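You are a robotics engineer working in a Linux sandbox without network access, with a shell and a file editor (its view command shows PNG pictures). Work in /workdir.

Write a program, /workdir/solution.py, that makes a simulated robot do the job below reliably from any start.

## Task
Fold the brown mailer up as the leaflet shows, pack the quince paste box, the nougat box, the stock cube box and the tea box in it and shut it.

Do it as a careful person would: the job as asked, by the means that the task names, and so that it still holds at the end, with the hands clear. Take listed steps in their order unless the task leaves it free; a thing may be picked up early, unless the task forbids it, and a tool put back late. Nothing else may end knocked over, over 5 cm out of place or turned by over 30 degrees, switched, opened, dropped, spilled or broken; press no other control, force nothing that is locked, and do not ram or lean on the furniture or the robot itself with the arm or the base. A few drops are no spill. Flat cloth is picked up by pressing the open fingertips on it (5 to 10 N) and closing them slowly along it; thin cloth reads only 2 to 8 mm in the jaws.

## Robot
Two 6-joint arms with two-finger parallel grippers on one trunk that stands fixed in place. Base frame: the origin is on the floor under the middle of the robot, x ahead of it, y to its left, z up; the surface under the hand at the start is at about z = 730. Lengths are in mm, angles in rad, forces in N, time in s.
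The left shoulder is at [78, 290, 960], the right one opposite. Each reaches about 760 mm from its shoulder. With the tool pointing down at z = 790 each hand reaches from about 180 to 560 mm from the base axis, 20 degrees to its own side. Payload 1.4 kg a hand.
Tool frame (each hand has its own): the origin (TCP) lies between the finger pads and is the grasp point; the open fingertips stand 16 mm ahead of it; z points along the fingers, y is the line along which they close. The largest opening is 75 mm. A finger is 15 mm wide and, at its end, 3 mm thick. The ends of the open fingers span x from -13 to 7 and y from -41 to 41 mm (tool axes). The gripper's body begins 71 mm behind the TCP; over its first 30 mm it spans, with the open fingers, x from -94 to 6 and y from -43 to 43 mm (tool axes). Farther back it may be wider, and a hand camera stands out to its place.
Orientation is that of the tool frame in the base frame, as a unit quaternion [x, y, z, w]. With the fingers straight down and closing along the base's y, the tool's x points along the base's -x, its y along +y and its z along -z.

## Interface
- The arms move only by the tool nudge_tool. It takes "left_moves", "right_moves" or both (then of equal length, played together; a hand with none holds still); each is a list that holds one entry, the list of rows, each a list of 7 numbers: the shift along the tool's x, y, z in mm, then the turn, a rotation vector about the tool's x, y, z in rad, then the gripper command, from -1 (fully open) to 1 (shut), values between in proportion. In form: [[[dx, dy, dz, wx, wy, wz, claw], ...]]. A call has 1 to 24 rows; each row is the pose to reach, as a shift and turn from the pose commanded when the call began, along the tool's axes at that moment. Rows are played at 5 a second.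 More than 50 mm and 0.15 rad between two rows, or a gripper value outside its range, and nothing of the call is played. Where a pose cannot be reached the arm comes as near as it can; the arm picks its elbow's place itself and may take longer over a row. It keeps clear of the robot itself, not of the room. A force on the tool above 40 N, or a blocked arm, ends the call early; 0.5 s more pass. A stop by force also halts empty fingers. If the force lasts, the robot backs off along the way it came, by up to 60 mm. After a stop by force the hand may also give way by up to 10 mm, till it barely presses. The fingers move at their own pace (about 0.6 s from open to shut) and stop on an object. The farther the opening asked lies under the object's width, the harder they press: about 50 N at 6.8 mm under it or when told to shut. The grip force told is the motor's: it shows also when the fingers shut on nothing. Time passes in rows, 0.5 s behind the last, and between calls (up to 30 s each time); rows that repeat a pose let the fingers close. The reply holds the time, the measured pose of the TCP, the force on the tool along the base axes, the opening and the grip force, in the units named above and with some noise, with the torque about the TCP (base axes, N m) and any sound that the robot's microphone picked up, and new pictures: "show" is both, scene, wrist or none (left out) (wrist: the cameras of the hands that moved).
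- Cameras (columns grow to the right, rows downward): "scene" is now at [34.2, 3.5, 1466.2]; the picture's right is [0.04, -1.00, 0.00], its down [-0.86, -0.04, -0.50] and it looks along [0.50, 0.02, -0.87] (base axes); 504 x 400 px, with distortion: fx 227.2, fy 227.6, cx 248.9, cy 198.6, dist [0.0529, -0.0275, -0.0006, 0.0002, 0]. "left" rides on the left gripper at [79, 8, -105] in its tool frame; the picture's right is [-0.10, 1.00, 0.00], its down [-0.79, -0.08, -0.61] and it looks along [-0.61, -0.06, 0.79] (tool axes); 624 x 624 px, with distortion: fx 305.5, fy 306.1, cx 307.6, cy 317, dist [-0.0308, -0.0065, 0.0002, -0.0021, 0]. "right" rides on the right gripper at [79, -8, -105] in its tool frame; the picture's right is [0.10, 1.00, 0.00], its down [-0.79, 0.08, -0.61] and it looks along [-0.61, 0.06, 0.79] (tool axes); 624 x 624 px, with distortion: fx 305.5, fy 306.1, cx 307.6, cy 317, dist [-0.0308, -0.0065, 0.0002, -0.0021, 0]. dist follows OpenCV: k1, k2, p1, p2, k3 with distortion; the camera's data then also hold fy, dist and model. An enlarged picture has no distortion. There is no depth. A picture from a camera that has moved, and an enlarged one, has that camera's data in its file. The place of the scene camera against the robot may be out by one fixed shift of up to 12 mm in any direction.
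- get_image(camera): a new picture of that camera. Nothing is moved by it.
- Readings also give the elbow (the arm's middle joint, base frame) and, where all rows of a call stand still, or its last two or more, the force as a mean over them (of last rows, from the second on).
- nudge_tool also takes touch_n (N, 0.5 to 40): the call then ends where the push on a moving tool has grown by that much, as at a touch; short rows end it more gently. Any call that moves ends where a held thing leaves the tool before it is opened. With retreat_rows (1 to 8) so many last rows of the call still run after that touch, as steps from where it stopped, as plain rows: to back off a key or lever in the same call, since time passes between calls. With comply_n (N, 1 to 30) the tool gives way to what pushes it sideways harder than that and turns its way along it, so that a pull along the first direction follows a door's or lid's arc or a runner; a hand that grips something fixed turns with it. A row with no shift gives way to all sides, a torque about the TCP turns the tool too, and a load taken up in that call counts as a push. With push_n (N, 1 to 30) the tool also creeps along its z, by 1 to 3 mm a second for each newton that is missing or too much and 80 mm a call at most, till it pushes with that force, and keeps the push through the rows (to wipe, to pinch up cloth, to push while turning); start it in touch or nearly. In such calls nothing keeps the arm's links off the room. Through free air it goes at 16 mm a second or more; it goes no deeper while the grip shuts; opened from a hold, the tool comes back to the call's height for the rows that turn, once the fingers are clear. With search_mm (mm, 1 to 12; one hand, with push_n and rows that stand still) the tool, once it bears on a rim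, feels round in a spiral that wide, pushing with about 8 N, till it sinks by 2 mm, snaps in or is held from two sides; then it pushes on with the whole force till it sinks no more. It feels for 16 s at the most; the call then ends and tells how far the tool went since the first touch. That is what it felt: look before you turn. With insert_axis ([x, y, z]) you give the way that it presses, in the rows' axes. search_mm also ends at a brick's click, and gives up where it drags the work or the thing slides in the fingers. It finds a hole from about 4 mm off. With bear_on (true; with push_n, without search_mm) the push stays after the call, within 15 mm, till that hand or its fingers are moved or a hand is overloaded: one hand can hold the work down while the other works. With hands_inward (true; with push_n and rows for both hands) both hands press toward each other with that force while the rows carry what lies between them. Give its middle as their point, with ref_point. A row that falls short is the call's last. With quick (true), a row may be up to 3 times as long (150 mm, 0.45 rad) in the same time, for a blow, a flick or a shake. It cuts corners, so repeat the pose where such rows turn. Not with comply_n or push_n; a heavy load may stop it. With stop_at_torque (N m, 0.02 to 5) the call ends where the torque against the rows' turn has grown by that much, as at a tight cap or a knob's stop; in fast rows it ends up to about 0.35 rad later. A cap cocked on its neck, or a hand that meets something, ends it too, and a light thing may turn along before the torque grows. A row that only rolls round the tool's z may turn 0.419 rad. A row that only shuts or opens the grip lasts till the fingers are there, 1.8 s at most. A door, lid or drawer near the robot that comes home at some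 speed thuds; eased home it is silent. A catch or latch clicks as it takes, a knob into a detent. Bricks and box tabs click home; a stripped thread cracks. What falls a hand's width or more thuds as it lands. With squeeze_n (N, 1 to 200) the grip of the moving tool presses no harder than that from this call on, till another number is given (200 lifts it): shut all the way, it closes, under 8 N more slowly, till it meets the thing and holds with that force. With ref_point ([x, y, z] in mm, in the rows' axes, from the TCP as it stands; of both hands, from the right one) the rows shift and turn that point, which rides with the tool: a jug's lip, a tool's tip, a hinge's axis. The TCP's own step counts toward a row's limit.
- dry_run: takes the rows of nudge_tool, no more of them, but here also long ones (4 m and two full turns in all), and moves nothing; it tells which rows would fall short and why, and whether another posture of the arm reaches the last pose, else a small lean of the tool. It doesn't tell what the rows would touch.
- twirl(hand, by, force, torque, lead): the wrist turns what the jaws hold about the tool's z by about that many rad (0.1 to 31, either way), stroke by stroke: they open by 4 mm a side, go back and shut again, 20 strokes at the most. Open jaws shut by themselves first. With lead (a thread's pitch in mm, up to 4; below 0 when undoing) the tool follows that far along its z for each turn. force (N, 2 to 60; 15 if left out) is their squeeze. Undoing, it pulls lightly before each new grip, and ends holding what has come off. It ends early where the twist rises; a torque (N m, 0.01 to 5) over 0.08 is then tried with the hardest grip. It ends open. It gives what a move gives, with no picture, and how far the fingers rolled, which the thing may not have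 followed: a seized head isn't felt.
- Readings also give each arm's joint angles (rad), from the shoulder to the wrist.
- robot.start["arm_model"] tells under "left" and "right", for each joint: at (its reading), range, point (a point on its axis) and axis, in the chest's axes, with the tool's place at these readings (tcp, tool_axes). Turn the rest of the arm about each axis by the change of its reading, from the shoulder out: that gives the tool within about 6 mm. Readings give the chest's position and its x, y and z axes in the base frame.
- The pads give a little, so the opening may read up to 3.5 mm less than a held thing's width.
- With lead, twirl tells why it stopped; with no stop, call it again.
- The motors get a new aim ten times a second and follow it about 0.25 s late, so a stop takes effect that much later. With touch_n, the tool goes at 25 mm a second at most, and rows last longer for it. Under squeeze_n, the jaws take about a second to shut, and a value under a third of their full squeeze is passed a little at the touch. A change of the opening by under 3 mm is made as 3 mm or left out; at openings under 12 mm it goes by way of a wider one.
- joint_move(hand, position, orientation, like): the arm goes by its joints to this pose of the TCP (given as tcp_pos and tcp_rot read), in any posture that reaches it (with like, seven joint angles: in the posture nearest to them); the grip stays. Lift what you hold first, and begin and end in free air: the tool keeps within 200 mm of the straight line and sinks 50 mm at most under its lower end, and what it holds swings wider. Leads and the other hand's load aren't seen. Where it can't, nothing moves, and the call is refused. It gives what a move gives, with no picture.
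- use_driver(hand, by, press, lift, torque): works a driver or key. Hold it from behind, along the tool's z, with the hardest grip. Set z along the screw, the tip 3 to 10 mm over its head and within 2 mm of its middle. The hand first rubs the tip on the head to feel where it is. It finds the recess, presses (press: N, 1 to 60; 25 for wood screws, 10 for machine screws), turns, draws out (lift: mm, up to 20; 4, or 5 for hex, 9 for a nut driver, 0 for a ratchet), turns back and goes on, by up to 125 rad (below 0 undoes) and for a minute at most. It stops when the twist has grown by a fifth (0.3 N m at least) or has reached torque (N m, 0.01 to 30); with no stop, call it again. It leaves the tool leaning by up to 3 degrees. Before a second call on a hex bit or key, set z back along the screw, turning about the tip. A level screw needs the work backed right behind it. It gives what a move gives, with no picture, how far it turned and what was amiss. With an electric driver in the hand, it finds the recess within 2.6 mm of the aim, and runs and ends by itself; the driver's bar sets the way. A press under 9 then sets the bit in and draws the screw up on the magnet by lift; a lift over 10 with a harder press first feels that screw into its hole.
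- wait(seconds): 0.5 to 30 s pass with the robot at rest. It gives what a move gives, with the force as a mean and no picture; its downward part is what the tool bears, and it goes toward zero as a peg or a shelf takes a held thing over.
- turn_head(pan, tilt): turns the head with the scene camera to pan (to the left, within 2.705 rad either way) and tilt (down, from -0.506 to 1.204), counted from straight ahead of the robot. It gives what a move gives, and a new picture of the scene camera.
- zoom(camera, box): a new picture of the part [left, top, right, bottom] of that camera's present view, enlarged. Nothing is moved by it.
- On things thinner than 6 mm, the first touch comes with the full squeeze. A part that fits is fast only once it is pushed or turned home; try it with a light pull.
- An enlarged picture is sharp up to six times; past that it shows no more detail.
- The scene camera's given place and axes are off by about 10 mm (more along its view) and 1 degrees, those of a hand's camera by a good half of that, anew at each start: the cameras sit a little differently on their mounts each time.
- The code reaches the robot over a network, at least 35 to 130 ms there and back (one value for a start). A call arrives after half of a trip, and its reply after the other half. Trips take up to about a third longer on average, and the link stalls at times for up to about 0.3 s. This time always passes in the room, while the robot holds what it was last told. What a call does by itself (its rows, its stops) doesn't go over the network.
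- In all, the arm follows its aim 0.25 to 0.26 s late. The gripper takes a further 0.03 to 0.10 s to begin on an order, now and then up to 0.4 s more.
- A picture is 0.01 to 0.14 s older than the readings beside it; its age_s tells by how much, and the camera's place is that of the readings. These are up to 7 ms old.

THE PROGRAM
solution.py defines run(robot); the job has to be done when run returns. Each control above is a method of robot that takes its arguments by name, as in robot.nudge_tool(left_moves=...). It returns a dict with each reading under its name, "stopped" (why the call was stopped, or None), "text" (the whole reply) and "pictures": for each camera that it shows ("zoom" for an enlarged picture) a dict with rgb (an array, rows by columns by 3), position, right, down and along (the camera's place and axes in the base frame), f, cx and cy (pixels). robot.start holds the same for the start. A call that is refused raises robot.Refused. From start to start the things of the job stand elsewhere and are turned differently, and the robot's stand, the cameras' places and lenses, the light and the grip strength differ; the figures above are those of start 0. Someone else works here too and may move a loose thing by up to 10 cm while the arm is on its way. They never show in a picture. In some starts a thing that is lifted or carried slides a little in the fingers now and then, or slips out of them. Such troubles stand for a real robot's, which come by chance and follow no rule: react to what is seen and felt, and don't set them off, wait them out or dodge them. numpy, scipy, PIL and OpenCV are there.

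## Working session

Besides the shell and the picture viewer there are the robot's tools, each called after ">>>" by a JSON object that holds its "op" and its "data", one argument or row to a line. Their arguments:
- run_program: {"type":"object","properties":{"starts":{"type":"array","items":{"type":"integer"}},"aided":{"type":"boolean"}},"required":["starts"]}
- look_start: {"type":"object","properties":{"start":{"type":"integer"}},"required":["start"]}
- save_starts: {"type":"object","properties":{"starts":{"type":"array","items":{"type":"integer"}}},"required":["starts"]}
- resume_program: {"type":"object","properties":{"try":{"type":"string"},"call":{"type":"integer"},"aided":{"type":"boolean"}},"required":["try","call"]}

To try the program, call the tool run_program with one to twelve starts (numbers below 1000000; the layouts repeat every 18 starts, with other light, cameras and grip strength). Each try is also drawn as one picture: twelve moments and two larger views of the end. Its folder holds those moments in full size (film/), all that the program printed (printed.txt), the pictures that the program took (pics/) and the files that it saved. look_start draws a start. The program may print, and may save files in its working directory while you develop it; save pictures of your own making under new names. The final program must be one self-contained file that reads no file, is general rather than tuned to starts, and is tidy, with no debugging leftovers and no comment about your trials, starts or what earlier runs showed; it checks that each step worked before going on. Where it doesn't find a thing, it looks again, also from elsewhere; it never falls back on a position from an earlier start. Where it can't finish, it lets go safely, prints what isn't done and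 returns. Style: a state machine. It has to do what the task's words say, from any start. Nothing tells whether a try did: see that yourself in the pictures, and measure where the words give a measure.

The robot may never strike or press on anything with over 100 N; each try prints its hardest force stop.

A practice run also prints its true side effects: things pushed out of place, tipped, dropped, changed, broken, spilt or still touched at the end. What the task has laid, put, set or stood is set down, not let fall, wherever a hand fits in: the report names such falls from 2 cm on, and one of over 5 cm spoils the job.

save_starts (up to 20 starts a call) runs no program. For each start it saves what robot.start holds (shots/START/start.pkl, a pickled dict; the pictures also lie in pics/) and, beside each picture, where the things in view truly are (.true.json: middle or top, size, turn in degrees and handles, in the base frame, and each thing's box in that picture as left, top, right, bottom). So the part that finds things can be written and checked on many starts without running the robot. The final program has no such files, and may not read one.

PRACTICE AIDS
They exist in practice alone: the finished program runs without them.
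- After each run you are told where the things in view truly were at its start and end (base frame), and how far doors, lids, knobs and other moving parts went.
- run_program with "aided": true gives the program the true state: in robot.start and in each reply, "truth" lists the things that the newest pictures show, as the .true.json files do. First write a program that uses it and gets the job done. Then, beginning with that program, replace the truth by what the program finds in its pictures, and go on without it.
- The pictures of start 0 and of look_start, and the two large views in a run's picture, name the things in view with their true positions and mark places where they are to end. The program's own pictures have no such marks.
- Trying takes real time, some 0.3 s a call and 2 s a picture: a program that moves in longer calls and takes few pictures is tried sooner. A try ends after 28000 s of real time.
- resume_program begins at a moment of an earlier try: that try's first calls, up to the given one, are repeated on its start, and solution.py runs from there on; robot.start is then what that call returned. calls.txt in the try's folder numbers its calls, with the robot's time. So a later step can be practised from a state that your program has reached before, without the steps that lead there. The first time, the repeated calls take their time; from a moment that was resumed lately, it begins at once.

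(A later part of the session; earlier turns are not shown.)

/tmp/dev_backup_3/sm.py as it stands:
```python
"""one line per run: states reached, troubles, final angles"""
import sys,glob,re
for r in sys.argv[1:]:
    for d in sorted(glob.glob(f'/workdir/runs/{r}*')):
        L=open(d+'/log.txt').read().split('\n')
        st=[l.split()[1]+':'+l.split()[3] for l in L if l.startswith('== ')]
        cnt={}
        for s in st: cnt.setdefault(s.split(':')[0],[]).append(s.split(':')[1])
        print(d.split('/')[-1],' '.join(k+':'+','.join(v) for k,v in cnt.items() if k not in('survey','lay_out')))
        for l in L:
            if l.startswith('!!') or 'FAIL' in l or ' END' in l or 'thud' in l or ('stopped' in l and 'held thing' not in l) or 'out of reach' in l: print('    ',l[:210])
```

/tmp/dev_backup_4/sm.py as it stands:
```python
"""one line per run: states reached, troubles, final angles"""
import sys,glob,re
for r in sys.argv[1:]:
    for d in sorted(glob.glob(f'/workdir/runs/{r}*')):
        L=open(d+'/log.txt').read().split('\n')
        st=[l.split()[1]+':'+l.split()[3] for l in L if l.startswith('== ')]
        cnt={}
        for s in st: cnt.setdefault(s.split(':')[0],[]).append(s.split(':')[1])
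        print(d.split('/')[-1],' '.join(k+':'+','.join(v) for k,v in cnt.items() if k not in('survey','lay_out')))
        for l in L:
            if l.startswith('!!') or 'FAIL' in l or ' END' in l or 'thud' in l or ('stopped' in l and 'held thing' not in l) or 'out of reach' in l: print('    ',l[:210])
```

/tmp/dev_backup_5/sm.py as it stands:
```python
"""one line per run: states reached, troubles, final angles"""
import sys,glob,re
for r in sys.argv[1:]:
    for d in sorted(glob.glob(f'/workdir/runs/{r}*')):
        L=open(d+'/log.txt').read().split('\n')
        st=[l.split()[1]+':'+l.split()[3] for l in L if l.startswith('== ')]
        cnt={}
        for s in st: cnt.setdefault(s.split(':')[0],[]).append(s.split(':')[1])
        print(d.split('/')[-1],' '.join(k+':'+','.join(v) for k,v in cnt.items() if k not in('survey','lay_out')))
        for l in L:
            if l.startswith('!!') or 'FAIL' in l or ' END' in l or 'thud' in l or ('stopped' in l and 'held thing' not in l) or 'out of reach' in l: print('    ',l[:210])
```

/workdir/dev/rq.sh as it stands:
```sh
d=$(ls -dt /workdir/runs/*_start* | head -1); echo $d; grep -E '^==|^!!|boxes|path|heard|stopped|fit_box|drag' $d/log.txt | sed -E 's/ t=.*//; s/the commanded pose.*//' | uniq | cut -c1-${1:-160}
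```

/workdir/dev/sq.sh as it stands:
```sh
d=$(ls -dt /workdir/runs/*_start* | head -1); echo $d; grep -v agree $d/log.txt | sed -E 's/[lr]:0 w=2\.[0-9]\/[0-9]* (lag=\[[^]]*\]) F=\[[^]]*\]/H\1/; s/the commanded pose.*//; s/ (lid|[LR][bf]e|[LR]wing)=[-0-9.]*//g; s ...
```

>>> {"op": "run_program", "data": {
  "starts": [240,241,242,243,244,245,246,247,248],
  "aided": true
}}

```text
start 240: the program ran to its end; ended at 803 s after 405 calls; force stops 0; side effects: none; picture: runs/189_start240/film.png
truly, at the start (base frame, mm): brown mailer middle [396.0, -54.0, 731.0], turned -60.0 degrees; quince paste box middle [379.0, 304.0, 739.0], turned 24.0 degrees; brown mailer inside top [399.0, -52.0, 733.0], turned -60.0 degrees; nougat box middle [272.0, -411.0, 739.0], turned -127.0 degrees; stock cube box middle [447.0, 176.0, 739.0], turned 44.0 degrees; tea box middle [555.0, -279.0, 739.0], turned -140.0 degrees; brown mailer left inner wall middle [302.0, 111.0, 731.0], turned to 0.0 degrees (shut 90.0, open 0.0); brown mailer left wall top middle [317.0, 84.0, 731.0], turned to 0.0 degrees (shut 90.0, open 0.0); brown mailer right front ear middle [383.0, -200.0, 731.0], turned to -0.0 degrees (shut 90.0, open 0.0); brown mailer left outer wall middle [333.0, 56.0, 731.0], turned to -0.0 degrees (shut 90.0, open 0.0); brown mailer front wall middle [322.0, -96.0, 731.0], turned to 0.0 degrees (shut 90.0, open 0.0); brown mailer left back ear middle [409.0, 91.0, 731.0], turned to 0.0 degrees (shut 90.0, open 0.0); brown mailer right outer wall middle [459.0, -164.0, 731.0], turned to -0.0 degrees (shut 90.0, open 0.0); brown mailer left front ear middle [264.0, 8.0, 731.0], turned to -0.0 degrees (shut 90.0, open 0.0); brown mailer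 right wall top middle [475.0, -192.0, 731.0], turned to 0.0 degrees (shut 90.0, open 0.0); brown mailer right inner wall middle [490.0, -219.0, 731.0], turned to 0.0 degrees (shut 90.0, open 0.0)
truly, at the end (base frame, mm): brown mailer middle [403.0, -3.0, 731.0], turned -91.0 degrees; nougat box middle [383.0, -1.0, 761.0], turned -91.0 degrees; stock cube box middle [429.0, -21.0, 761.0], turned -95.0 degrees; brown mailer right wall top middle [400.0, -98.0, 788.0], turned to 91.7 degrees (shut 90.0, open 0.0); brown mailer left wall top middle [405.0, 92.0, 788.0], turned to 92.1 degrees (shut 90.0, open 0.0); brown mailer right front ear middle [368.0, -97.0, 759.0], turned to 89.5 degrees (shut 90.0, open 0.0); brown mailer left front ear middle [373.0, 93.0, 759.0], turned to 89.5 degrees (shut 90.0, open 0.0); brown mailer right outer wall middle [400.0, -101.0, 760.0], turned to 89.5 degrees (shut 90.0, open 0.0); brown mailer left outer wall middle [405.0, 96.0, 760.0], turned to 89.5 degrees (shut 90.0, open 0.0); brown mailer right inner wall middle [400.0, -94.0, 760.0], turned to 87.6 degrees (shut 90.0, open 0.0); brown mailer right lid wing middle [401.0, -90.0, 765.0], turned to 88.9 degrees (shut 90.0, open 0.0); brown mailer left inner wall middle [405.0, 89.0, 760.0], turned to 87.2 degrees (shut 90.0, open 0.0); brown mailer left lid wing middle [405.0, 84.0, 765.0], turned to 89.5 degrees (shut 90.0, open 0.0)
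truly, parts that move: brown mailer left inner wall turns from 90 (shut) to 0 (open) degrees: 0 at the start, 0 to 112.4 on the way, 87.2 at the end; brown mailer left wall top turns from 90 (shut) to 0 (open) degrees: 0 at the start, 0 to 98.4 on the way, 92.1 at the end; brown mailer right front ear turns from 90 (shut) to 0 (open) degrees: -0 at the start, -0 to 93.1 on the way, 89.5 at the end; brown mailer left outer wall turns from 90 (shut) to 0 (open) degrees: -0 at the start, -8 to 90.5 on the way, 89.5 at the end; brown mailer front wall turns from 90 (shut) to 0 (open) degrees: 0 at the start, -1.4 to 120.6 on the way, 89.1 at the end; brown mailer left back ear turns from 90 (shut) to 0 (open) degrees: 0 at the start, -95.1 to 158.7 on the way, 89.5 at the end; brown mailer right outer wall turns from 90 (shut) to 0 (open) degrees: -0 at the start, -2.2 to 90.6 on the way, 89.5 at the end; brown mailer left front ear turns from 90 (shut) to 0 (open) degrees: -0 at the start, -0 to 90.9 on the way, 89.5 at the end
!! 274 pack a move was cut short: stopped in row 5 (left hand): the held thing left the tool; the commanded pose is now th pack:2108,lay_in:2123,fine:2580,play:409
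pack: a move was cut short: stopped in row 5 (left hand): the held thing left the tool; the commanded pose is now the measured one
!! 316 pack a move was cut short: stopped in row 3 (right hand): the held thing left the tool; the commanded pose is now t pack:2108,lay_in:2123,fine:2580,play:409
pack: a move was cut short: stopped in row 3 (right hand): the held thing left the tool; the commanded pose is now the measured one
The mailer is folded, packed and shut.

start 241: the program ran to its end; ended at 772 s after 374 calls; force stops 1, the hardest at 40 N; side effects: none; picture: runs/189_start241/film.png
truly, at the start (base frame, mm): brown mailer middle [301.0, 64.0, 731.0], turned -81.0 degrees; quince paste box middle [429.0, 279.0, 739.0], turned 59.0 degrees; brown mailer inside top [305.0, 65.0, 733.0], turned -81.0 degrees; nougat box middle [249.0, -258.0, 739.0], turned -63.0 degrees; stock cube box middle [259.0, 338.0, 739.0], turned -106.0 degrees; tea box middle [422.0, -252.0, 739.0], turned -63.0 degrees; brown mailer left outer wall middle [281.0, 189.0, 731.0], turned to -0.0 degrees (shut 90.0, open 0.0); brown mailer left wall top middle [276.0, 221.0, 731.0], turned to 0.0 degrees (shut 90.0, open 0.0); brown mailer left inner wall middle [271.0, 252.0, 731.0], turned to 0.0 degrees (shut 90.0, open 0.0); brown mailer right front ear middle [238.0, -68.0, 731.0], turned to -0.0 degrees (shut 90.0, open 0.0); brown mailer left back ear middle [365.0, 195.0, 731.0], turned to 0.0 degrees (shut 90.0, open 0.0); brown mailer left front ear middle [200.0, 169.0, 731.0], turned to -0.0 degrees (shut 90.0, open 0.0); brown mailer right outer wall middle [321.0, -62.0, 731.0], turned to -0.0 degrees (shut 90.0, open 0.0); brown mailer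 right wall top middle [326.0, -93.0, 731.0], turned to 0.0 degrees (shut 90.0, open 0.0); brown mailer right inner wall middle [331.0, -124.0, 731.0], turned to 0.0 degrees (shut 90.0, open 0.0); brown mailer back wall middle [385.0, 77.0, 731.0], turned to -0.0 degrees (shut 90.0, open 0.0)
truly, at the end (base frame, mm): brown mailer middle [413.0, 3.0, 731.0], turned -91.0 degrees; stock cube box middle [442.0, -4.0, 761.0], turned 89.0 degrees; brown mailer left wall top middle [415.0, 98.0, 788.0], turned to 92.5 degrees (shut 90.0, open 0.0); brown mailer right wall top middle [411.0, -92.0, 788.0], turned to 91.6 degrees (shut 90.0, open 0.0); brown mailer left front ear middle [383.0, 99.0, 759.0], turned to 89.5 degrees (shut 90.0, open 0.0); brown mailer right front ear middle [379.0, -91.0, 759.0], turned to 89.5 degrees (shut 90.0, open 0.0); brown mailer left outer wall middle [415.0, 102.0, 760.0], turned to 89.5 degrees (shut 90.0, open 0.0); brown mailer right outer wall middle [411.0, -95.0, 760.0], turned to 89.5 degrees (shut 90.0, open 0.0); brown mailer left inner wall middle [415.0, 95.0, 760.0], turned to 86.8 degrees (shut 90.0, open 0.0); brown mailer left lid wing middle [415.0, 90.0, 765.0], turned to 89.9 degrees (shut 90.0, open 0.0); brown mailer right inner wall middle [412.0, -88.0, 760.0], turned to 87.7 degrees (shut 90.0, open 0.0); brown mailer right lid wing middle [412.0, -84.0, 765.0], turned to 88.9 degrees (shut 90.0, open 0.0)
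truly, parts that move: brown mailer left outer wall turns from 90 (shut) to 0 (open) degrees: -0 at the start, -4.1 to 90.5 on the way, 89.5 at the end; brown mailer left wall top turns from 90 (shut) to 0 (open) degrees: 0 at the start, -0.7 to 98.3 on the way, 92.5 at the end; brown mailer left inner wall turns from 90 (shut) to 0 (open) degrees: 0 at the start, -0.3 to 99.1 on the way, 86.8 at the end; brown mailer right front ear turns from 90 (shut) to 0 (open) degrees: -0 at the start, -0 to 90.3 on the way, 89.5 at the end; brown mailer left back ear turns from 90 (shut) to 0 (open) degrees: 0 at the start, -96.6 to 160.7 on the way, 89.5 at the end; brown mailer left front ear turns from 90 (shut) to 0 (open) degrees: -0 at the start, -0 to 90.9 on the way, 89.5 at the end; brown mailer right outer wall turns from 90 (shut) to 0 (open) degrees: -0 at the start, -2.3 to 90.5 on the way, 89.5 at the end; brown mailer right wall top turns from 90 (shut) to 0 (open) degrees: 0 at the start, 0 to 92.8 on the way, 91.6 at the end
The mailer is folded, packed and shut.

start 242: the program ran to its end; ended at 825 s after 396 calls; force stops 0; side effects: none; picture: runs/189_start242/film.png
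truly, at the start (base frame, mm): brown mailer middle [343.0, 15.0, 731.0], turned 160.0 degrees; quince paste box middle [537.0, 213.0, 739.0], turned 7.0 degrees; brown mailer inside top [341.0, 11.0, 733.0], turned 160.0 degrees; nougat box middle [352.0, -368.0, 739.0], turned 57.0 degrees; stock cube box middle [283.0, 264.0, 739.0], turned 3.0 degrees; tea box middle [529.0, -375.0, 739.0], turned -95.0 degrees; brown mailer left lid wing middle [386.0, -182.0, 731.0], turned to 0.0 degrees (shut 90.0, open 0.0); brown mailer front wall middle [372.0, 94.0, 731.0], turned to 0.0 degrees (shut 90.0, open 0.0); brown mailer right front ear middle [259.0, 134.0, 731.0], turned to -0.0 degrees (shut 90.0, open 0.0); brown mailer right outer wall middle [223.0, 58.0, 731.0], turned to -0.0 degrees (shut 90.0, open 0.0); brown mailer left back ear middle [426.0, -105.0, 731.0], turned to 0.0 degrees (shut 90.0, open 0.0); brown mailer lid middle [285.0, -144.0, 731.0], turned to -0.0 degrees (shut 90.0, open 0.0); brown mailer tuck flap middle [257.0, -218.0, 731.0], turned to -0.0 degrees (shut 90.0, open 0.0); brown mailer right wall top middle [194.0, 69.0, 731.0], turned to -0.0 degrees (shut 90.0, open 0.0); brown mailer back wall middle [313.0, -65.0, 731.0], turned to -0.0 degrees (shut 90.0, open 0.0); brown mailer right inner wall middle [164.0, 80.0, 731.0], turned to -0.0 degrees (shut 90.0, open 0.0)
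truly, at the end (base frame, mm): brown mailer middle [403.0, 1.0, 731.0], turned -92.0 degrees; stock cube box middle [432.0, -6.0, 761.0], turned -92.0 degrees; brown mailer right wall top middle [399.0, -94.0, 788.0], turned to 92.5 degrees (shut 90.0, open 0.0); brown mailer left wall top middle [406.0, 96.0, 788.0], turned to 91.4 degrees (shut 90.0, open 0.0); brown mailer right outer wall middle [399.0, -98.0, 760.0], turned to 89.5 degrees (shut 90.0, open 0.0); brown mailer left front ear middle [374.0, 97.0, 759.0], turned to 89.5 degrees (shut 90.0, open 0.0); brown mailer left outer wall middle [406.0, 99.0, 760.0], turned to 89.5 degrees (shut 90.0, open 0.0); brown mailer right inner wall middle [399.0, -91.0, 760.0], turned to 86.8 degrees (shut 90.0, open 0.0); brown mailer right lid wing middle [400.0, -87.0, 765.0], turned to 88.9 degrees (shut 90.0, open 0.0); brown mailer left inner wall middle [406.0, 92.0, 760.0], turned to 87.9 degrees (shut 90.0, open 0.0); brown mailer left lid wing middle [406.0, 88.0, 765.0], turned to 88.9 degrees (shut 90.0, open 0.0)
truly, parts that move: brown mailer left lid wing turns from 90 (shut) to 0 (open) degrees: 0 at the start, -1.3 to 162 on the way, 88.9 at the end; brown mailer front wall turns from 90 (shut) to 0 (open) degrees: 0 at the start, -1.5 to 121.1 on the way, 89.1 at the end; brown mailer right front ear turns from 90 (shut) to 0 (open) degrees: -0 at the start, -0 to 90.7 on the way, 89.5 at the end; brown mailer right outer wall turns from 90 (shut) to 0 (open) degrees: -0 at the start, -6.9 to 90.5 on the way, 89.5 at the end; brown mailer left back ear turns from 90 (shut) to 0 (open) degrees: 0 at the start, 0 to 90.8 on the way, 89.5 at the end; brown mailer lid turns from 90 (shut) to 0 (open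) degrees: -0 at the start, -1.2 to 91.1 on the way, 91.1 at the end; brown mailer tuck flap turns from 90 (shut) to 0 (open) degrees: -0 at the start, -0 to 142.7 on the way, 88.5 at the end; brown mailer right wall top turns from 90 (shut) to 0 (open) degrees: -0 at the start, -0 to 98.1 on the way, 92.5 at the end
The mailer is folded, packed and shut.

start 243: the program ran to its end; ended at 794 s after 388 calls; force stops 0; side effects: none; picture: runs/189_start243/film.png
truly, at the start (base frame, mm): brown mailer middle [422.0, -60.0, 731.0], turned 111.0 degrees; quince paste box middle [368.0, 378.0, 739.0], turned -107.0 degrees; brown mailer inside top [419.0, -62.0, 733.0], turned 111.0 degrees; nougat box middle [358.0, -353.0, 739.0], turned 50.0 degrees; stock cube box middle [237.0, 290.0, 739.0], turned 176.0 degrees; tea box middle [539.0, -371.0, 739.0], turned 19.0 degrees; brown mailer right inner wall middle [355.0, 117.0, 731.0], turned to 0.0 degrees (shut 90.0, open 0.0); brown mailer right wall top middle [366.0, 88.0, 731.0], turned to 0.0 degrees (shut 90.0, open 0.0); brown mailer right outer wall middle [377.0, 58.0, 731.0], turned to -0.0 degrees (shut 90.0, open 0.0); brown mailer right back ear middle [302.0, 22.0, 731.0], turned to 0.0 degrees (shut 90.0, open 0.0); brown mailer lid middle [265.0, -120.0, 731.0], turned to -0.0 degrees (shut 90.0, open 0.0); brown mailer back wall middle [343.0, -91.0, 731.0], turned to -0.0 degrees (shut 90.0, open 0.0); brown mailer left lid wing middle [302.0, -221.0, 731.0], turned to 0.0 degrees (shut 90.0, open 0.0); brown mailer left back ear middle [387.0, -202.0, 731.0], turned to 0.0 degrees (shut 90.0, open 0.0); brown mailer right front ear middle [458.0, 81.0, 731.0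], turned to -0.0 degrees (shut 90.0, open 0.0); brown mailer right lid wing middle [226.0, -20.0, 731.0], turned to 0.0 degrees (shut 90.0, open 0.0)
truly, at the end (base frame, mm): brown mailer middle [424.0, 1.0, 731.0], turned -92.0 degrees; stock cube box middle [453.0, -4.0, 761.0], turned 88.0 degrees; brown mailer left wall top middle [429.0, 96.0, 789.0], turned to 87.8 degrees (shut 90.0, open 0.0); brown mailer right wall top middle [420.0, -95.0, 788.0], turned to 92.2 degrees (shut 90.0, open 0.0); brown mailer left front ear middle [396.0, 97.0, 759.0], turned to 89.5 degrees (shut 90.0, open 0.0); brown mailer left outer wall middle [429.0, 99.0, 760.0], turned to 89.5 degrees (shut 90.0, open 0.0); brown mailer right outer wall middle [420.0, -98.0, 760.0], turned to 89.5 degrees (shut 90.0, open 0.0); brown mailer left inner wall middle [428.0, 92.0, 761.0], turned to 91.5 degrees (shut 90.0, open 0.0); brown mailer right inner wall middle [421.0, -91.0, 760.0], turned to 87.1 degrees (shut 90.0, open 0.0); brown mailer left lid wing middle [428.0, 88.0, 765.0], turned to 88.9 degrees (shut 90.0, open 0.0)
truly, parts that move: brown mailer right inner wall turns from 90 (shut) to 0 (open) degrees: 0 at the start, -0.4 to 108.4 on the way, 87.1 at the end; brown mailer right wall top turns from 90 (shut) to 0 (open) degrees: 0 at the start, -1 to 98.3 on the way, 92.2 at the end; brown mailer right outer wall turns from 90 (shut) to 0 (open) degrees: -0 at the start, -5 to 90.4 on the way, 89.5 at the end; brown mailer right back ear turns from 90 (shut) to 0 (open) degrees: 0 at the start, -97.3 to 162.4 on the way, 89.5 at the end; brown mailer lid turns from 90 (shut) to 0 (open) degrees: -0 at the start, -1.3 to 91.1 on the way, 91.1 at the end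; brown mailer back wall turns from 90 (shut) to 0 (open) degrees: -0 at the start, -0 to 138.4 on the way, 91.3 at the end; brown mailer left lid wing turns from 90 (shut) to 0 (open) degrees: 0 at the start, -1.2 to 163 on the way, 88.9 at the end; brown mailer left back ear turns from 90 (shut) to 0 (open) degrees: 0 at the start, 0 to 91.4 on the way, 89.5 at the end
The mailer is folded, packed and shut.

start 244: the program ran to its end; ended at 760 s after 362 calls; force stops 0; side effects: none; picture: runs/189_start244/film.png
truly, at the start (base frame, mm): brown mailer middle [442.0, 18.0, 731.0], turned -98.0 degrees; quince paste box middle [586.0, 232.0, 739.0], turned -3.0 degrees; brown mailer inside top [446.0, 17.0, 733.0], turned -98.0 degrees; nougat box middle [577.0, -325.0, 739.0], turned -43.0 degrees; stock cube box middle [462.0, 293.0, 739.0], turned 23.0 degrees; tea box middle [411.0, -419.0, 739.0], turned 159.0 degrees; brown mailer left front ear middle [374.0, 147.0, 731.0], turned to -0.0 degrees (shut 90.0, open 0.0); brown mailer front wall middle [358.0, 29.0, 731.0], turned to 0.0 degrees (shut 90.0, open 0.0); brown mailer left outer wall middle [458.0, 143.0, 731.0], turned to -0.0 degrees (shut 90.0, open 0.0); brown mailer left wall top middle [463.0, 175.0, 731.0], turned to 0.0 degrees (shut 90.0, open 0.0); brown mailer left inner wall middle [467.0, 206.0, 731.0], turned to 0.0 degrees (shut 90.0, open 0.0); brown mailer right front ear middle [343.0, -90.0, 731.0], turned to -0.0 degrees (shut 90.0, open 0.0); brown mailer right inner wall middle [417.0, -171.0, 731.0], turned to 0.0 degrees (shut 90.0, open 0.0); brown mailer right wall top middle [421.0, -140.0, 731.0], turned to 0.0 degrees (shut 90.0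, open 0.0); brown mailer right outer wall middle [425.0, -108.0, 731.0], turned to -0.0 degrees (shut 90.0, open 0.0); brown mailer left back ear middle [540.0, 125.0, 731.0], turned to 0.0 degrees (shut 90.0, open 0.0)
truly, at the end (base frame, mm): brown mailer middle [411.0, -5.0, 731.0], turned -91.0 degrees; stock cube box middle [440.0, -14.0, 761.0], turned -90.0 degrees; brown mailer right wall top middle [410.0, -101.0, 788.0], turned to 92.3 degrees (shut 90.0, open 0.0); brown mailer right front ear middle [378.0, -100.0, 759.0], turned to 89.5 degrees (shut 90.0, open 0.0); brown mailer left wall top middle [412.0, 90.0, 788.0], turned to 91.7 degrees (shut 90.0, open 0.0); brown mailer right outer wall middle [410.0, -104.0, 760.0], turned to 89.5 degrees (shut 90.0, open 0.0); brown mailer right inner wall middle [410.0, -97.0, 760.0], turned to 87.0 degrees (shut 90.0, open 0.0); brown mailer right lid wing middle [410.0, -93.0, 765.0], turned to 88.9 degrees (shut 90.0, open 0.0); brown mailer left outer wall middle [412.0, 93.0, 760.0], turned to 89.5 degrees (shut 90.0, open 0.0); brown mailer left inner wall middle [412.0, 86.0, 760.0], turned to 87.6 degrees (shut 90.0, open 0.0)
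truly, parts that move: brown mailer left front ear turns from 90 (shut) to 0 (open) degrees: -0 at the start, -0 to 90.6 on the way, 89.5 at the end; brown mailer front wall turns from 90 (shut) to 0 (open) degrees: 0 at the start, -1.3 to 121.4 on the way, 89.1 at the end; brown mailer left outer wall turns from 90 (shut) to 0 (open) degrees: -0 at the start, -2.9 to 90.5 on the way, 89.5 at the end; brown mailer left wall top turns from 90 (shut) to 0 (open) degrees: 0 at the start, 0 to 94.1 on the way, 91.7 at the end; brown mailer left inner wall turns from 90 (shut) to 0 (open) degrees: 0 at the start, 0 to 110 on the way, 87.6 at the end; brown mailer right front ear turns from 90 (shut) to 0 (open) degrees: -0 at the start, -0 to 91.3 on the way, 89.5 at the end; brown mailer right inner wall turns from 90 (shut) to 0 (open) degrees: 0 at the start, 0 to 99.4 on the way, 87 at the end; brown mailer right wall top turns from 90 (shut) to 0 (open) degrees: 0 at the start, 0 to 98 on the way, 92.3 at the end
The mailer is folded, packed and shut.

start 245: the program ran to its end; ended at 801 s after 378 calls; force stops 0; side effects: none; picture: runs/189_start245/film.png
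truly, at the start (base frame, mm): brown mailer middle [392.0, 9.0, 731.0], turned -80.0 degrees; quince paste box middle [584.0, 422.0, 739.0], turned 153.0 degrees; brown mailer inside top [396.0, 10.0, 733.0], turned -80.0 degrees; nougat box middle [426.0, -305.0, 739.0], turned -129.0 degrees; stock cube box middle [591.0, 258.0, 739.0], turned -99.0 degrees; tea box middle [580.0, -181.0, 739.0], turned -139.0 degrees; brown mailer left front ear middle [289.0, 113.0, 731.0], turned to -0.0 degrees (shut 90.0, open 0.0); brown mailer left inner wall middle [360.0, 197.0, 731.0], turned to 0.0 degrees (shut 90.0, open 0.0); brown mailer left wall top middle [365.0, 166.0, 731.0], turned to 0.0 degrees (shut 90.0, open 0.0); brown mailer left outer wall middle [370.0, 134.0, 731.0], turned to -0.0 degrees (shut 90.0, open 0.0); brown mailer left back ear middle [454.0, 142.0, 731.0], turned to 0.0 degrees (shut 90.0, open 0.0); brown mailer front wall middle [309.0, -5.0, 731.0], turned to 0.0 degrees (shut 90.0, open 0.0); brown mailer back wall middle [476.0, 24.0, 731.0], turned to -0.0 degrees (shut 90.0, open 0.0); brown mailer left lid wing middle [541.0, 145.0, 731.0], turned to 0.0 degrees (shut 90.0, open 0.0); brown mailer right inner wall middle [424.0, -178.0, 731.0], turned to 0.0 degrees (shut 90.0, open 0.0); brown mailer right wall top middle [419.0, -147.0, 731.0], turned to 0.0 degrees (shut 90.0, open 0.0)
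truly, at the end (base frame, mm): brown mailer middle [408.0, 3.0, 731.0], turned -92.0 degrees; stock cube box middle [437.0, -5.0, 761.0], turned 88.0 degrees; brown mailer left wall top middle [411.0, 98.0, 788.0], turned to 92.2 degrees (shut 90.0, open 0.0); brown mailer right wall top middle [405.0, -92.0, 788.0], turned to 91.5 degrees (shut 90.0, open 0.0); brown mailer left front ear middle [379.0, 99.0, 759.0], turned to 89.5 degrees (shut 90.0, open 0.0); brown mailer right front ear middle [373.0, -91.0, 759.0], turned to 89.5 degrees (shut 90.0, open 0.0); brown mailer left outer wall middle [412.0, 101.0, 760.0], turned to 89.5 degrees (shut 90.0, open 0.0); brown mailer right outer wall middle [405.0, -96.0, 760.0], turned to 89.5 degrees (shut 90.0, open 0.0); brown mailer left inner wall middle [411.0, 94.0, 760.0], turned to 87.1 degrees (shut 90.0, open 0.0); brown mailer right inner wall middle [405.0, -88.0, 760.0], turned to 87.8 degrees (shut 90.0, open 0.0); brown mailer left lid wing middle [411.0, 90.0, 765.0], turned to 88.9 degrees (shut 90.0, open 0.0); brown mailer right lid wing middle [405.0, -84.0, 765.0], turned to 88.9 degrees (shut 90.0, open 0.0)
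truly, parts that move: brown mailer left front ear turns from 90 (shut) to 0 (open) degrees: -0 at the start, -0 to 90.6 on the way, 89.5 at the end; brown mailer left inner wall turns from 90 (shut) to 0 (open) degrees: 0 at the start, -0.6 to 111.5 on the way, 87.1 at the end; brown mailer left wall top turns from 90 (shut) to 0 (open) degrees: 0 at the start, -0.9 to 98.3 on the way, 92.2 at the end; brown mailer left outer wall turns from 90 (shut) to 0 (open) degrees: -0 at the start, -3.6 to 90.4 on the way, 89.5 at the end; brown mailer left back ear turns from 90 (shut) to 0 (open) degrees: 0 at the start, -95.5 to 159.7 on the way, 89.5 at the end; brown mailer front wall turns from 90 (shut) to 0 (open) degrees: 0 at the start, -3 to 121 on the way, 89.1 at the end; brown mailer back wall turns from 90 (shut) to 0 (open) degrees: -0 at the start, -0 to 138.4 on the way, 91.3 at the end; brown mailer left lid wing turns from 90 (shut) to 0 (open) degrees: 0 at the start, -3.6 to 162.3 on the way, 88.9 at the end
The mailer is folded, packed and shut.

start 246: the program ran to its end; ended at 771 s after 358 calls; force stops 0; side effects: none; picture: runs/189_start246/film.png
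truly, at the start (base frame, mm): brown mailer middle [519.0, 24.0, 732.0], turned 49.0 degrees; brown mailer inside top [516.0, 26.0, 733.0], turned 49.0 degrees; nougat box middle [420.0, -191.0, 739.0], turned -179.0 degrees; stock cube box middle [472.0, 487.0, 739.0], turned 33.0 degrees; tea box middle [624.0, -183.0, 739.0], turned -166.0 degrees; brown mailer tuck flap middle [332.0, 187.0, 731.0], turned to 0.0 degrees (shut 90.0, open 0.0); brown mailer lid middle [392.0, 134.0, 732.0], turned to 0.0 degrees (shut 90.0, open 0.0); brown mailer left lid wing middle [321.0, 54.0, 732.0], turned to 0.0 degrees (shut 90.0, open 0.0); brown mailer right lid wing middle [462.0, 216.0, 732.0], turned to 0.0 degrees (shut 90.0, open 0.0); brown mailer back wall middle [455.0, 80.0, 732.0], turned to -0.0 degrees (shut 90.0, open 0.0); brown mailer left back ear middle [378.0, -12.0, 732.0], turned to 0.0 degrees (shut 90.0, open 0.0); brown mailer right back ear middle [535.0, 169.0, 732.0], turned to 0.0 degrees (shut 90.0, open 0.0); brown mailer left inner wall middle [394.0, -120.0, 732.0], turned to 0.0 degrees (shut 90.0, open 0.0); brown mailer left outer wall middle [436.0, -72.0, 732.0], turned to 0.0 degrees (shut 90.0, open 0.0); brown mailer left wall top middle [415.0, -96.0, 732.0], turned to 0.0 degrees (shut 90.0, open 0.0); brown mailer left front ear middle [504.0, -122.0, 732.0], turned to -0.0 degrees (shut 90.0, open 0.0)
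truly, at the end (base frame, mm): brown mailer middle [404.0, 1.0, 731.0], turned -93.0 degrees; stock cube box middle [431.0, -5.0, 761.0], turned -91.0 degrees; brown mailer right wall top middle [398.0, -94.0, 788.0], turned to 91.8 degrees (shut 90.0, open 0.0); brown mailer left wall top middle [409.0, 96.0, 788.0], turned to 92.3 degrees (shut 90.0, open 0.0); brown mailer right front ear middle [366.0, -92.0, 759.0], turned to 89.5 degrees (shut 90.0, open 0.0); brown mailer left front ear middle [377.0, 98.0, 759.0], turned to 89.5 degrees (shut 90.0, open 0.0); brown mailer right outer wall middle [398.0, -97.0, 760.0], turned to 89.5 degrees (shut 90.0, open 0.0); brown mailer left outer wall middle [409.0, 99.0, 760.0], turned to 89.5 degrees (shut 90.0, open 0.0); brown mailer right inner wall middle [398.0, -90.0, 760.0], turned to 87.4 degrees (shut 90.0, open 0.0); brown mailer right lid wing middle [399.0, -86.0, 765.0], turned to 88.9 degrees (shut 90.0, open 0.0); brown mailer left inner wall middle [409.0, 92.0, 760.0], turned to 86.9 degrees (shut 90.0, open 0.0); brown mailer left lid wing middle [409.0, 88.0, 765.0], turned to 89.5 degrees (shut 90.0, open 0.0)
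truly, parts that move: brown mailer tuck flap turns from 90 (shut) to 0 (open) degrees: 0 at the start, 0 to 139.6 on the way, 88.5 at the end; brown mailer lid turns from 90 (shut) to 0 (open) degrees: 0 at the start, -1.2 to 91.1 on the way, 91 at the end; brown mailer left lid wing turns from 90 (shut) to 0 (open) degrees: 0 at the start, -3.2 to 163.7 on the way, 89.5 at the end; brown mailer right lid wing turns from 90 (shut) to 0 (open) degrees: 0 at the start, -1.3 to 164.2 on the way, 88.9 at the end; brown mailer back wall turns from 90 (shut) to 0 (open) degrees: -0 at the start, -0 to 139 on the way, 91.3 at the end; brown mailer left back ear turns from 90 (shut) to 0 (open) degrees: 0 at the start, -96.6 to 160.8 on the way, 89.5 at the end; brown mailer right back ear turns from 90 (shut) to 0 (open) degrees: 0 at the start, -1.4 to 91.4 on the way, 89.5 at the end; brown mailer left inner wall turns from 90 (shut) to 0 (open) degrees: 0 at the start, 0 to 108.3 on the way, 86.9 at the end
The mailer is folded, packed and shut.

start 247: the program ran to its end; ended at 773 s after 375 calls; force stops 1, the hardest at 40 N; side effects: none; picture: runs/189_start247/film.png
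truly, at the start (base frame, mm): brown mailer middle [465.0, -16.0, 731.0], turned -112.0 degrees; quince paste box middle [579.0, 317.0, 739.0], turned 170.0 degrees; brown mailer inside top [468.0, -18.0, 733.0], turned -112.0 degrees; nougat box middle [416.0, -356.0, 739.0], turned -152.0 degrees; stock cube box middle [425.0, 274.0, 739.0], turned -119.0 degrees; tea box middle [673.0, -393.0, 739.0], turned -164.0 degrees; brown mailer right front ear middle [343.0, -97.0, 731.0], turned to -0.0 degrees (shut 90.0, open 0.0); brown mailer right wall top middle [406.0, -164.0, 731.0], turned to 0.0 degrees (shut 90.0, open 0.0); brown mailer right inner wall middle [394.0, -193.0, 731.0], turned to 0.0 degrees (shut 90.0, open 0.0); brown mailer right outer wall middle [418.0, -134.0, 731.0], turned to -0.0 degrees (shut 90.0, open 0.0); brown mailer front wall middle [386.0, 15.0, 731.0], turned to 0.0 degrees (shut 90.0, open 0.0); brown mailer right back ear middle [498.0, -158.0, 731.0], turned to 0.0 degrees (shut 90.0, open 0.0); brown mailer left front ear middle [431.0, 126.0, 731.0], turned to -0.0 degrees (shut 90.0, open 0.0); brown mailer back wall middle [544.0, -48.0, 731.0], turned to -0.0 degrees (shut 90.0, open 0.0); brown mailer right lid wing middle [582.0, -179.0, 731.0], turned to 0.0 degrees (shut 90.0, open 0.0); brown mailer left outer wall middle [511.0, 102.0, 731.0], turned to -0.0 degrees (shut 90.0, open 0.0)
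truly, at the end (base frame, mm): brown mailer middle [401.0, 0.0, 731.0], turned -91.0 degrees; stock cube box middle [430.0, -7.0, 761.0], turned 89.0 degrees; brown mailer left wall top middle [403.0, 95.0, 789.0], turned to 87.1 degrees (shut 90.0, open 0.0); brown mailer right wall top middle [399.0, -95.0, 788.0], turned to 92.7 degrees (shut 90.0, open 0.0); brown mailer left front ear middle [371.0, 96.0, 759.0], turned to 89.5 degrees (shut 90.0, open 0.0); brown mailer left outer wall middle [403.0, 98.0, 760.0], turned to 89.5 degrees (shut 90.0, open 0.0); brown mailer right front ear middle [367.0, -95.0, 759.0], turned to 89.5 degrees (shut 90.0, open 0.0); brown mailer right outer wall middle [399.0, -99.0, 760.0], turned to 89.5 degrees (shut 90.0, open 0.0); brown mailer left inner wall middle [403.0, 91.0, 761.0], turned to 92.2 degrees (shut 90.0, open 0.0); brown mailer left lid wing middle [403.0, 87.0, 765.0], turned to 88.9 degrees (shut 90.0, open 0.0); brown mailer right inner wall middle [399.0, -91.0, 760.0], turned to 86.5 degrees (shut 90.0, open 0.0); brown mailer right lid wing middle [399.0, -87.0, 765.0], turned to 90.2 degrees (shut 90.0, open 0.0)
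truly, parts that move: brown mailer right front ear turns from 90 (shut) to 0 (open) degrees: -0 at the start, -0 to 90.6 on the way, 89.5 at the end; brown mailer right wall top turns from 90 (shut) to 0 (open) degrees: 0 at the start, -1.3 to 98.3 on the way, 92.7 at the end; brown mailer right inner wall turns from 90 (shut) to 0 (open) degrees: 0 at the start, -0.5 to 92.7 on the way, 86.5 at the end; brown mailer right outer wall turns from 90 (shut) to 0 (open) degrees: -0 at the start, -3.7 to 90.5 on the way, 89.5 at the end; brown mailer front wall turns from 90 (shut) to 0 (open) degrees: 0 at the start, -2.6 to 121.1 on the way, 89.1 at the end; brown mailer right back ear turns from 90 (shut) to 0 (open) degrees: 0 at the start, -97 to 156.4 on the way, 89.5 at the end; brown mailer left front ear turns from 90 (shut) to 0 (open) degrees: -0 at the start, -0 to 90.5 on the way, 89.5 at the end; brown mailer back wall turns from 90 (shut) to 0 (open) degrees: -0 at the start, -0 to 139.3 on the way, 91.3 at the end
The mailer is folded, packed and shut.

start 248: the program ran to its end; ended at 807 s after 380 calls; force stops 0; side effects: none; picture: runs/189_start248/film.png
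truly, at the start (base frame, mm): brown mailer middle [448.0, 68.0, 731.0], turned -90.0 degrees; quince paste box middle [609.0, 252.0, 739.0], turned -175.0 degrees; brown mailer inside top [452.0, 68.0, 733.0], turned -90.0 degrees; nougat box middle [464.0, -359.0, 739.0], turned -113.0 degrees; stock cube box middle [495.0, 337.0, 739.0], turned 114.0 degrees; tea box middle [554.0, -218.0, 739.0], turned 103.0 degrees; brown mailer right front ear middle [364.0, -52.0, 731.0], turned to -0.0 degrees (shut 90.0, open 0.0); brown mailer right wall top middle [448.0, -91.0, 731.0], turned to 0.0 degrees (shut 90.0, open 0.0); brown mailer right outer wall middle [448.0, -59.0, 731.0], turned to -0.0 degrees (shut 90.0, open 0.0); brown mailer right inner wall middle [448.0, -122.0, 731.0], turned to 0.0 degrees (shut 90.0, open 0.0); brown mailer front wall middle [363.0, 68.0, 731.0], turned to 0.0 degrees (shut 90.0, open 0.0); brown mailer right back ear middle [532.0, -52.0, 731.0], turned to 0.0 degrees (shut 90.0, open 0.0); brown mailer back wall middle [533.0, 68.0, 731.0], turned to -0.0 degrees (shut 90.0, open 0.0); brown mailer left front ear middle [365.0, 188.0, 731.0], turned to -0.0 degrees (shut 90.0, open 0.0); brown mailer right lid wing middle [617.0, -40.0, 731.0], turned to 0.0 degrees (shut 90.0, open 0.0); brown mailer left inner wall middle [448.0, 258.0, 731.0], turned to 0.0 degrees (shut 90.0, open 0.0)
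truly, at the end (base frame, mm): brown mailer middle [408.0, -2.0, 731.0], turned -94.0 degrees; stock cube box middle [435.0, -15.0, 761.0], turned -96.0 degrees; brown mailer right wall top middle [402.0, -97.0, 788.0], turned to 92.6 degrees (shut 90.0, open 0.0); brown mailer left wall top middle [414.0, 93.0, 788.0], turned to 92.2 degrees (shut 90.0, open 0.0); brown mailer left front ear middle [382.0, 95.0, 759.0], turned to 89.5 degrees (shut 90.0, open 0.0); brown mailer right front ear middle [370.0, -95.0, 759.0], turned to 89.5 degrees (shut 90.0, open 0.0); brown mailer right outer wall middle [401.0, -100.0, 760.0], turned to 89.5 degrees (shut 90.0, open 0.0); brown mailer left outer wall middle [414.0, 97.0, 760.0], turned to 89.5 degrees (shut 90.0, open 0.0); brown mailer right inner wall middle [402.0, -93.0, 760.0], turned to 86.7 degrees (shut 90.0, open 0.0); brown mailer right lid wing middle [402.0, -89.0, 765.0], turned to 88.9 degrees (shut 90.0, open 0.0); brown mailer left inner wall middle [413.0, 89.0, 760.0], turned to 87.1 degrees (shut 90.0, open 0.0); brown mailer left lid wing middle [413.0, 85.0, 765.0], turned to 89.0 degrees (shut 90.0, open 0.0)
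truly, parts that move: brown mailer right front ear turns from 90 (shut) to 0 (open) degrees: -0 at the start, -0 to 93.4 on the way, 89.5 at the end; brown mailer right wall top turns from 90 (shut) to 0 (open) degrees: 0 at the start, 0 to 94.7 on the way, 92.6 at the end; brown mailer right outer wall turns from 90 (shut) to 0 (open) degrees: -0 at the start, -2 to 90.6 on the way, 89.5 at the end; brown mailer right inner wall turns from 90 (shut) to 0 (open) degrees: 0 at the start, 0 to 98.6 on the way, 86.7 at the end; brown mailer front wall turns from 90 (shut) to 0 (open) degrees: 0 at the start, -2.8 to 120.5 on the way, 89.1 at the end; brown mailer right back ear turns from 90 (shut) to 0 (open) degrees: 0 at the start, 0 to 91.6 on the way, 89.5 at the end; brown mailer back wall turns from 90 (shut) to 0 (open) degrees: -0 at the start, -0.1 to 138.2 on the way, 91.3 at the end; brown mailer left front ear turns from 90 (shut) to 0 (open) degrees: -0 at the start, -0 to 90.2 on the way, 89.5 at the end
The mailer is folded, packed and shut.
```

```bash
cd /workdir/dev; python3 sm.py 189 | grep -v END | cut -c1-200 | grep -v "^189" ; for s in 243 247; do echo "--- $s"; awk '/== squeeze_side/{f=1} /== (ears|pack)/{f=0} f' ../runs/189_start$s/log.txt | grep -v agree | sed -E 's/[lr]:0 w=2\.[0-9]\/[0-9]* (lag=\[[^]]*\]) F=\[[^]]*\]/H/; s/the commanded pose.*//; s/ (lid|[LR][bf]e|[LR]wing)=[-0-9.]*//g' | cut -c1-170 | grep -v "park\|approach" | tail -42; done; cat clicks.py
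```

```text
     !! pack Trouble('a move was cut short: stopped in row 5 (left hand): the held thing left the tool; the commanded pose is now the measured one') pack:2108,lay_in:2123,fine:2580,play:409
     [275] FAIL [421.0, -4.0, 731.0] -63.0 0 back=90 front=90 Lbe=90 Lfe=90 Linner=86 Louter=90 Ltop=93
     !! pack Trouble('a move was cut short: stopped in row 3 (right hand): the held thing left the tool; the commanded pose is now the measured one') pack:2108,lay_in:2123,fine:2580,play:409
     [317] FAIL [418.0, -1.0, 731.0] -117.0 0 back=90 Rbe=90 Rfe=90 Rinner=87 Router=90 Rtop=92
        <211> heard: click, click | stopped in row 14 (left hand): the force on the tool passed its limit at 40 N (the readings are from after the stop); the commanded pose is now the measured one
        <212> heard: click, click | stopped in row 16 (right hand): the force on the tool passed its limit at 40 N (the readings are from after the stop); the commanded pose is now the measured one
--- 243
[184]   lock_side l:8 w=0.0/39 lag=[ 0 -4  1] F=[-2 -4 10] H
[185]   lock_side l:12 w=0.0/39 lag=[-2  1 -3] F=[-1 -1 -1] H
[186]   lock_side l:4 w=0.0/40 lag=[1 5 2] F=[0 0 2] H
[187]   lock_side l:8 w=0.0/39 lag=[-1 -6  1] F=[-1 -1  9] H
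[188]   lock_side l:12 w=0.0/39 lag=[-5 -5 -8] F=[ 0  0 -1] H
[189]   lock_side l:4 w=0.0/39 lag=[-2 -3 -4] F=[-2 -1  0] H
[190]   lock_side l:8 w=0.0/40 lag=[ 2 -4 -1] F=[ 0 -1  8] H
[191]   lock_side l:4 w=0.0/39 lag=[ 0 -2 -1] F=[ 0 -1 -2] H
[194]   locate [424.6 -10. ] turn -2.6 d=0.1 share=0.88 left outer=89 back=86 | true [431.0, -12.0, 732.0] -93.0 0 back=88 front=88
[195]   let_go r:7 w=30.0/0 lag=[ 0 -1 -1] F=[0 0 0]
[197]   locate [424.1  -9.2] turn -2.3 d=1.2 share=0.85 back=87 | true [430.0, -12.0, 731.0] -93.0 0 Ltop=89
== squeeze_side call 219 t=430 cpu=25
[220]   squeeze_side H r:4 w=25.0/2 lag=[ 1 -5  3] F=[ 3 -2  3]
[221]   squeeze_side H r:10 w=20.3/20 lag=[-7 -1  6] F=[ 3 -2  3]
[222]   squeeze_side H r:17 w=20.3/12 lag=[-4 -2  7] F=[ 5 -3  4]
[223]   squeeze_side H r:17 w=18.7/12 lag=[ 3 -2  8] F=[1 0 3]
[224]   squeeze_side H r:5 w=10.9/22 lag=[ 4 -1  9] F=[ 2 -1  3]
   <225> heard: click, click
[225]   squeeze_side H r:17 w=11.7/17 lag=[ 8 -2  7] F=[ 5 -2  4]
[226]   squeeze_side H r:5 w=29.6/0 lag=[ 3 -3 -1] F=[-3  1 -1]
[229]   locate [425.3  -1.1] turn -7.0 d=0.1 share=0.91 right outer=90 back=88 | true [431.0, -4.0, 733.0] -97.0 2 back=89 front=90 Linner=91 Louter=90 Ltop=88
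[230]   locate [425.4  -1.5] turn -6.9 d=0.4 share=0.89 back=88 | true [431.0, -4.0, 733.0] -97.0 2 back=89 front=90 Linner=91 Louter=90 Ltop=88
== lock_side call 230 t=457 cpu=27
[232]   lock_side H r:4 w=0.0/38 lag=[ 0  1 -2] F=[ 1 -1  1]
[233]   lock_side H r:8 w=0.0/37 lag=[ 0 -3  0] F=[0 0 8]
[234]   lock_side H r:12 w=0.0/37 lag=[ 0 -1  0] F=[ 0  0 -2]
[235]   lock_side H r:4 w=0.0/37 lag=[-1  1  3] F=[ 2 -1  1]
[236]   lock_side H r:8 w=0.0/37 lag=[ 1 -5  1] F=[ 1 -2  9]
[237]   lock_side H r:12 w=0.0/36 lag=[ 2 -3 -7] F=[ 0  1 -2]
[238]   lock_side H r:4 w=0.0/37 lag=[ 0  0 -2] F=[ 2 -1  0]
[239]   lock_side H r:8 w=0.0/37 lag=[ 1 -3  0] F=[ 0 -1  8]
[240]   lock_side H r:12 w=0.0/37 lag=[ 1 -1 -4] F=[ 0  0 -1]
[241]   lock_side H r:4 w=0.0/37 lag=[0 2 4] F=[1 0 0]
[242]   lock_side H r:8 w=0.0/36 lag=[ 2 -5 -1] F=[ 1 -2 11]
[243]   lock_side H r:12 w=0.0/37 lag=[ 4 -6 -4] F=[-3  2 -1]
[244]   lock_side H r:4 w=0.0/37 lag=[ 2 -2  0] F=[ 1 -1  0]
[245]   lock_side H r:8 w=0.0/37 lag=[  1 -10 -13] F=[0 0 2]
[246]   lock_side H r:4 w=0.0/37 lag=[-1 -2 -3] F=[-1  0 -2]
[249]   locate [424.9   0.4] turn -6.7 d=0.3 share=0.82 right outer=89 back=89 | true [431.0, -3.0, 732.0] -97.0 0 back=90 front=89 Linner=91 Louter=90 Ltop=88
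[250]   slide l:14 w=2.3/55 lag=[3 0 3] F=[1 0 1]
[251]   let_go l:7 w=30.0/0 lag=[ 0 -1  0] F=[ 0 -1 -2]
[253]   locate [426.9  -2.1] turn 26.5 d=3.1 share=0.85 back=89 | true [433.0, -5.0, 731.0] -64.0 0 Linner=91 Louter=90 Ltop=88
--- 247
[166]   squeeze_side l:17 w=11.3/17 lag=[-1 -7  0] F=[-1 -2  2] H
[167]   squeeze_side l:5 w=30.4/0 lag=[ 0 -1 -2] F=[ 3  3 -1] H
[170]   locate [428.8  -3.4] turn -3.1 d=0.1 share=0.99 left outer=90 back=87 | true [432.0, -8.0, 732.0] -93.0 0 back=87 front=87
[171]   locate [428.9  -3.1] turn -3.1 d=0.3 share=0.97 back=87 | true [432.0, -8.0, 732.0] -93.0 0 back=87 front=87
== lock_side call 171 t=341 cpu=16
[173]   lock_side l:4 w=0.0/39 lag=[0 0 1] F=[0 0 1] H
[174]   lock_side l:8 w=0.0/39 lag=[ 2 -3  0] F=[ 0 -1  9] H
[175]   lock_side l:12 w=0.0/39 lag=[-2  0 -3] F=[-1 -1 -1] H
[176]   lock_side l:4 w=0.0/40 lag=[1 5 3] F=[0 1 0] H
[177]   lock_side l:8 w=0.0/39 lag=[-2 -6  0] F=[-1 -2  9] H
[178]   lock_side l:12 w=0.0/39 lag=[-4 -6 -6] F=[ 0  0 -2] H
[179]   lock_side l:4 w=0.0/40 lag=[-1 -2  0] F=[-1  0  2] H
[180]   lock_side l:8 w=0.0/39 lag=[ 1 -5 -2] F=[-1 -1  7] H
[181]   lock_side l:4 w=0.0/40 lag=[ 0 -2 -6] F=[ 0 -1 -1] H
[184]   locate [428.1  -3.8] turn -2.8 d=0.1 share=0.99 left outer=89 back=87 | true [431.0, -8.0, 732.0] -93.0 0 back=88 front=87
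[185]   let_go r:7 w=30.2/0 lag=[ 0 -2 -1] F=[ 0 -1 -2]
[187]   locate [428.4  -3.4] turn -3.0 d=0.5 share=0.94 back=87 | true [431.0, -8.0, 731.0] -93.0 0 Ltop=88
== squeeze_side call 209 t=423 cpu=19
[210]   squeeze_side H r:4 w=24.4/2 lag=[ 2 -8 -1] F=[ 1 -3  2]
[211]   squeeze_side H r:10 w=20.0/20 lag=[-6 -3  3] F=[ 4 -4  4]
   <212> heard: click, click | stopped in row 16 (right hand): the force on the tool passed its limit at 40 N (the readings are from after the stop); 
[215]   squeeze_side H r:17 w=13.0/14 lag=[ 13  -9 -12] F=[ 3  1 -4]
[216]   squeeze_side H r:5 w=30.2/0 lag=[ 5 -4 -4] F=[-1  1 -2]
[219]   locate [423.6  -4.7] turn -7.5 d=0.2 share=0.91 right outer=90 back=89 | true [426.0, -10.0, 733.0] -97.0 2 back=90 front=90 Linner=92 Louter=90 Ltop=88
[220]   locate [423.5  -4.9] turn -7.5 d=0.3 share=0.91 back=88 | true [426.0, -10.0, 733.0] -97.0 2 back=90 front=90 Linner=92 Louter=90 Ltop=88
== lock_side call 220 t=444 cpu=21
[222]   lock_side H r:4 w=0.0/38 lag=[ 1 -1  0] F=[0 0 1]
[223]   lock_side H r:8 w=0.0/38 lag=[ 0 -2  0] F=[ 1 -1  7]
[224]   lock_side H r:12 w=0.0/38 lag=[ 0  1 -1] F=[ 0 -1 -2]
[225]   lock_side H r:4 w=0.0/38 lag=[-3  4  2] F=[0 0 1]
[226]   lock_side H r:8 w=0.0/38 lag=[ 2 -5  0] F=[ 2 -1  9]
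[227]   lock_side H r:12 w=0.0/38 lag=[ 3 -3 -3] F=[ 2 -1  0]
[228]   lock_side H r:4 w=0.0/38 lag=[0 0 1] F=[2 0 1]
[229]   lock_side H r:8 w=0.0/38 lag=[ 3 -5  0] F=[ 2 -3 10]
[230]   lock_side H r:12 w=0.0/38 lag=[ 4 -3 -4] F=[-1  2 -1]
[231]   lock_side H r:4 w=0.0/38 lag=[ 1 -2 -2] F=[ 1 -1  0]
[232]   lock_side H r:8 w=0.0/38 lag=[  2  -7 -10] F=[-1 -1  2]
[233]   lock_side H r:4 w=0.0/38 lag=[ 0 -1 -1] F=[ 1  0 -2]
[236]   locate [423.5  -3.6] turn -7.4 d=0.3 share=0.97 right outer=89 back=89 | true [426.0, -9.0, 732.0] -97.0 0 back=90 front=89 Linner=92 Louter=90 Ltop=88
[237]   slide l:14 w=2.3/51 lag=[4 1 3] F=[-1 -1  2]
[238]   let_go l:7 w=30.2/0 lag=[-1  1 -1] F=[ 1  1 -2]
[240]   locate [450.3  -1.2] turn 26.1 d=4.8 share=0.99 back=89 | true [453.0, -6.0, 731.0] -64.0 0 Louter=90 Ltop=88
import sys, glob, re
for d in sorted(sum([glob.glob(f'/workdir/runs/{r}*') for r in sys.argv[1:]], [])):
    try: L = open(d + '/log.txt').read().split('\n')
    except OSError: continue
    st, out = '', ''
    for l in L:
        if l.startswith('== '):
            st = l.split()[1]
            if st == 'squeeze_side': out += '\n   '
            if st == 'lock_side': out += ' ||'
        elif st in ('squeeze_side', 'lock_side'):
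            m = re.search(r'squeeze_side.* [lr]:([1-9]\d*) w=([\d.]+)\S* lag=\[([^]]*)\]', l)
            if 'heard' in l: out += ' ' + '*' * l.count('click')
            elif m and st == 'squeeze_side': out += (' S(%s)' % ','.join(m.group(3).split()) if int(m.group(1)) > 10 else ' ') + m.group(2)
    if out: print(d.split('/')[-1], out.replace('\n   ', '\n    '))
```

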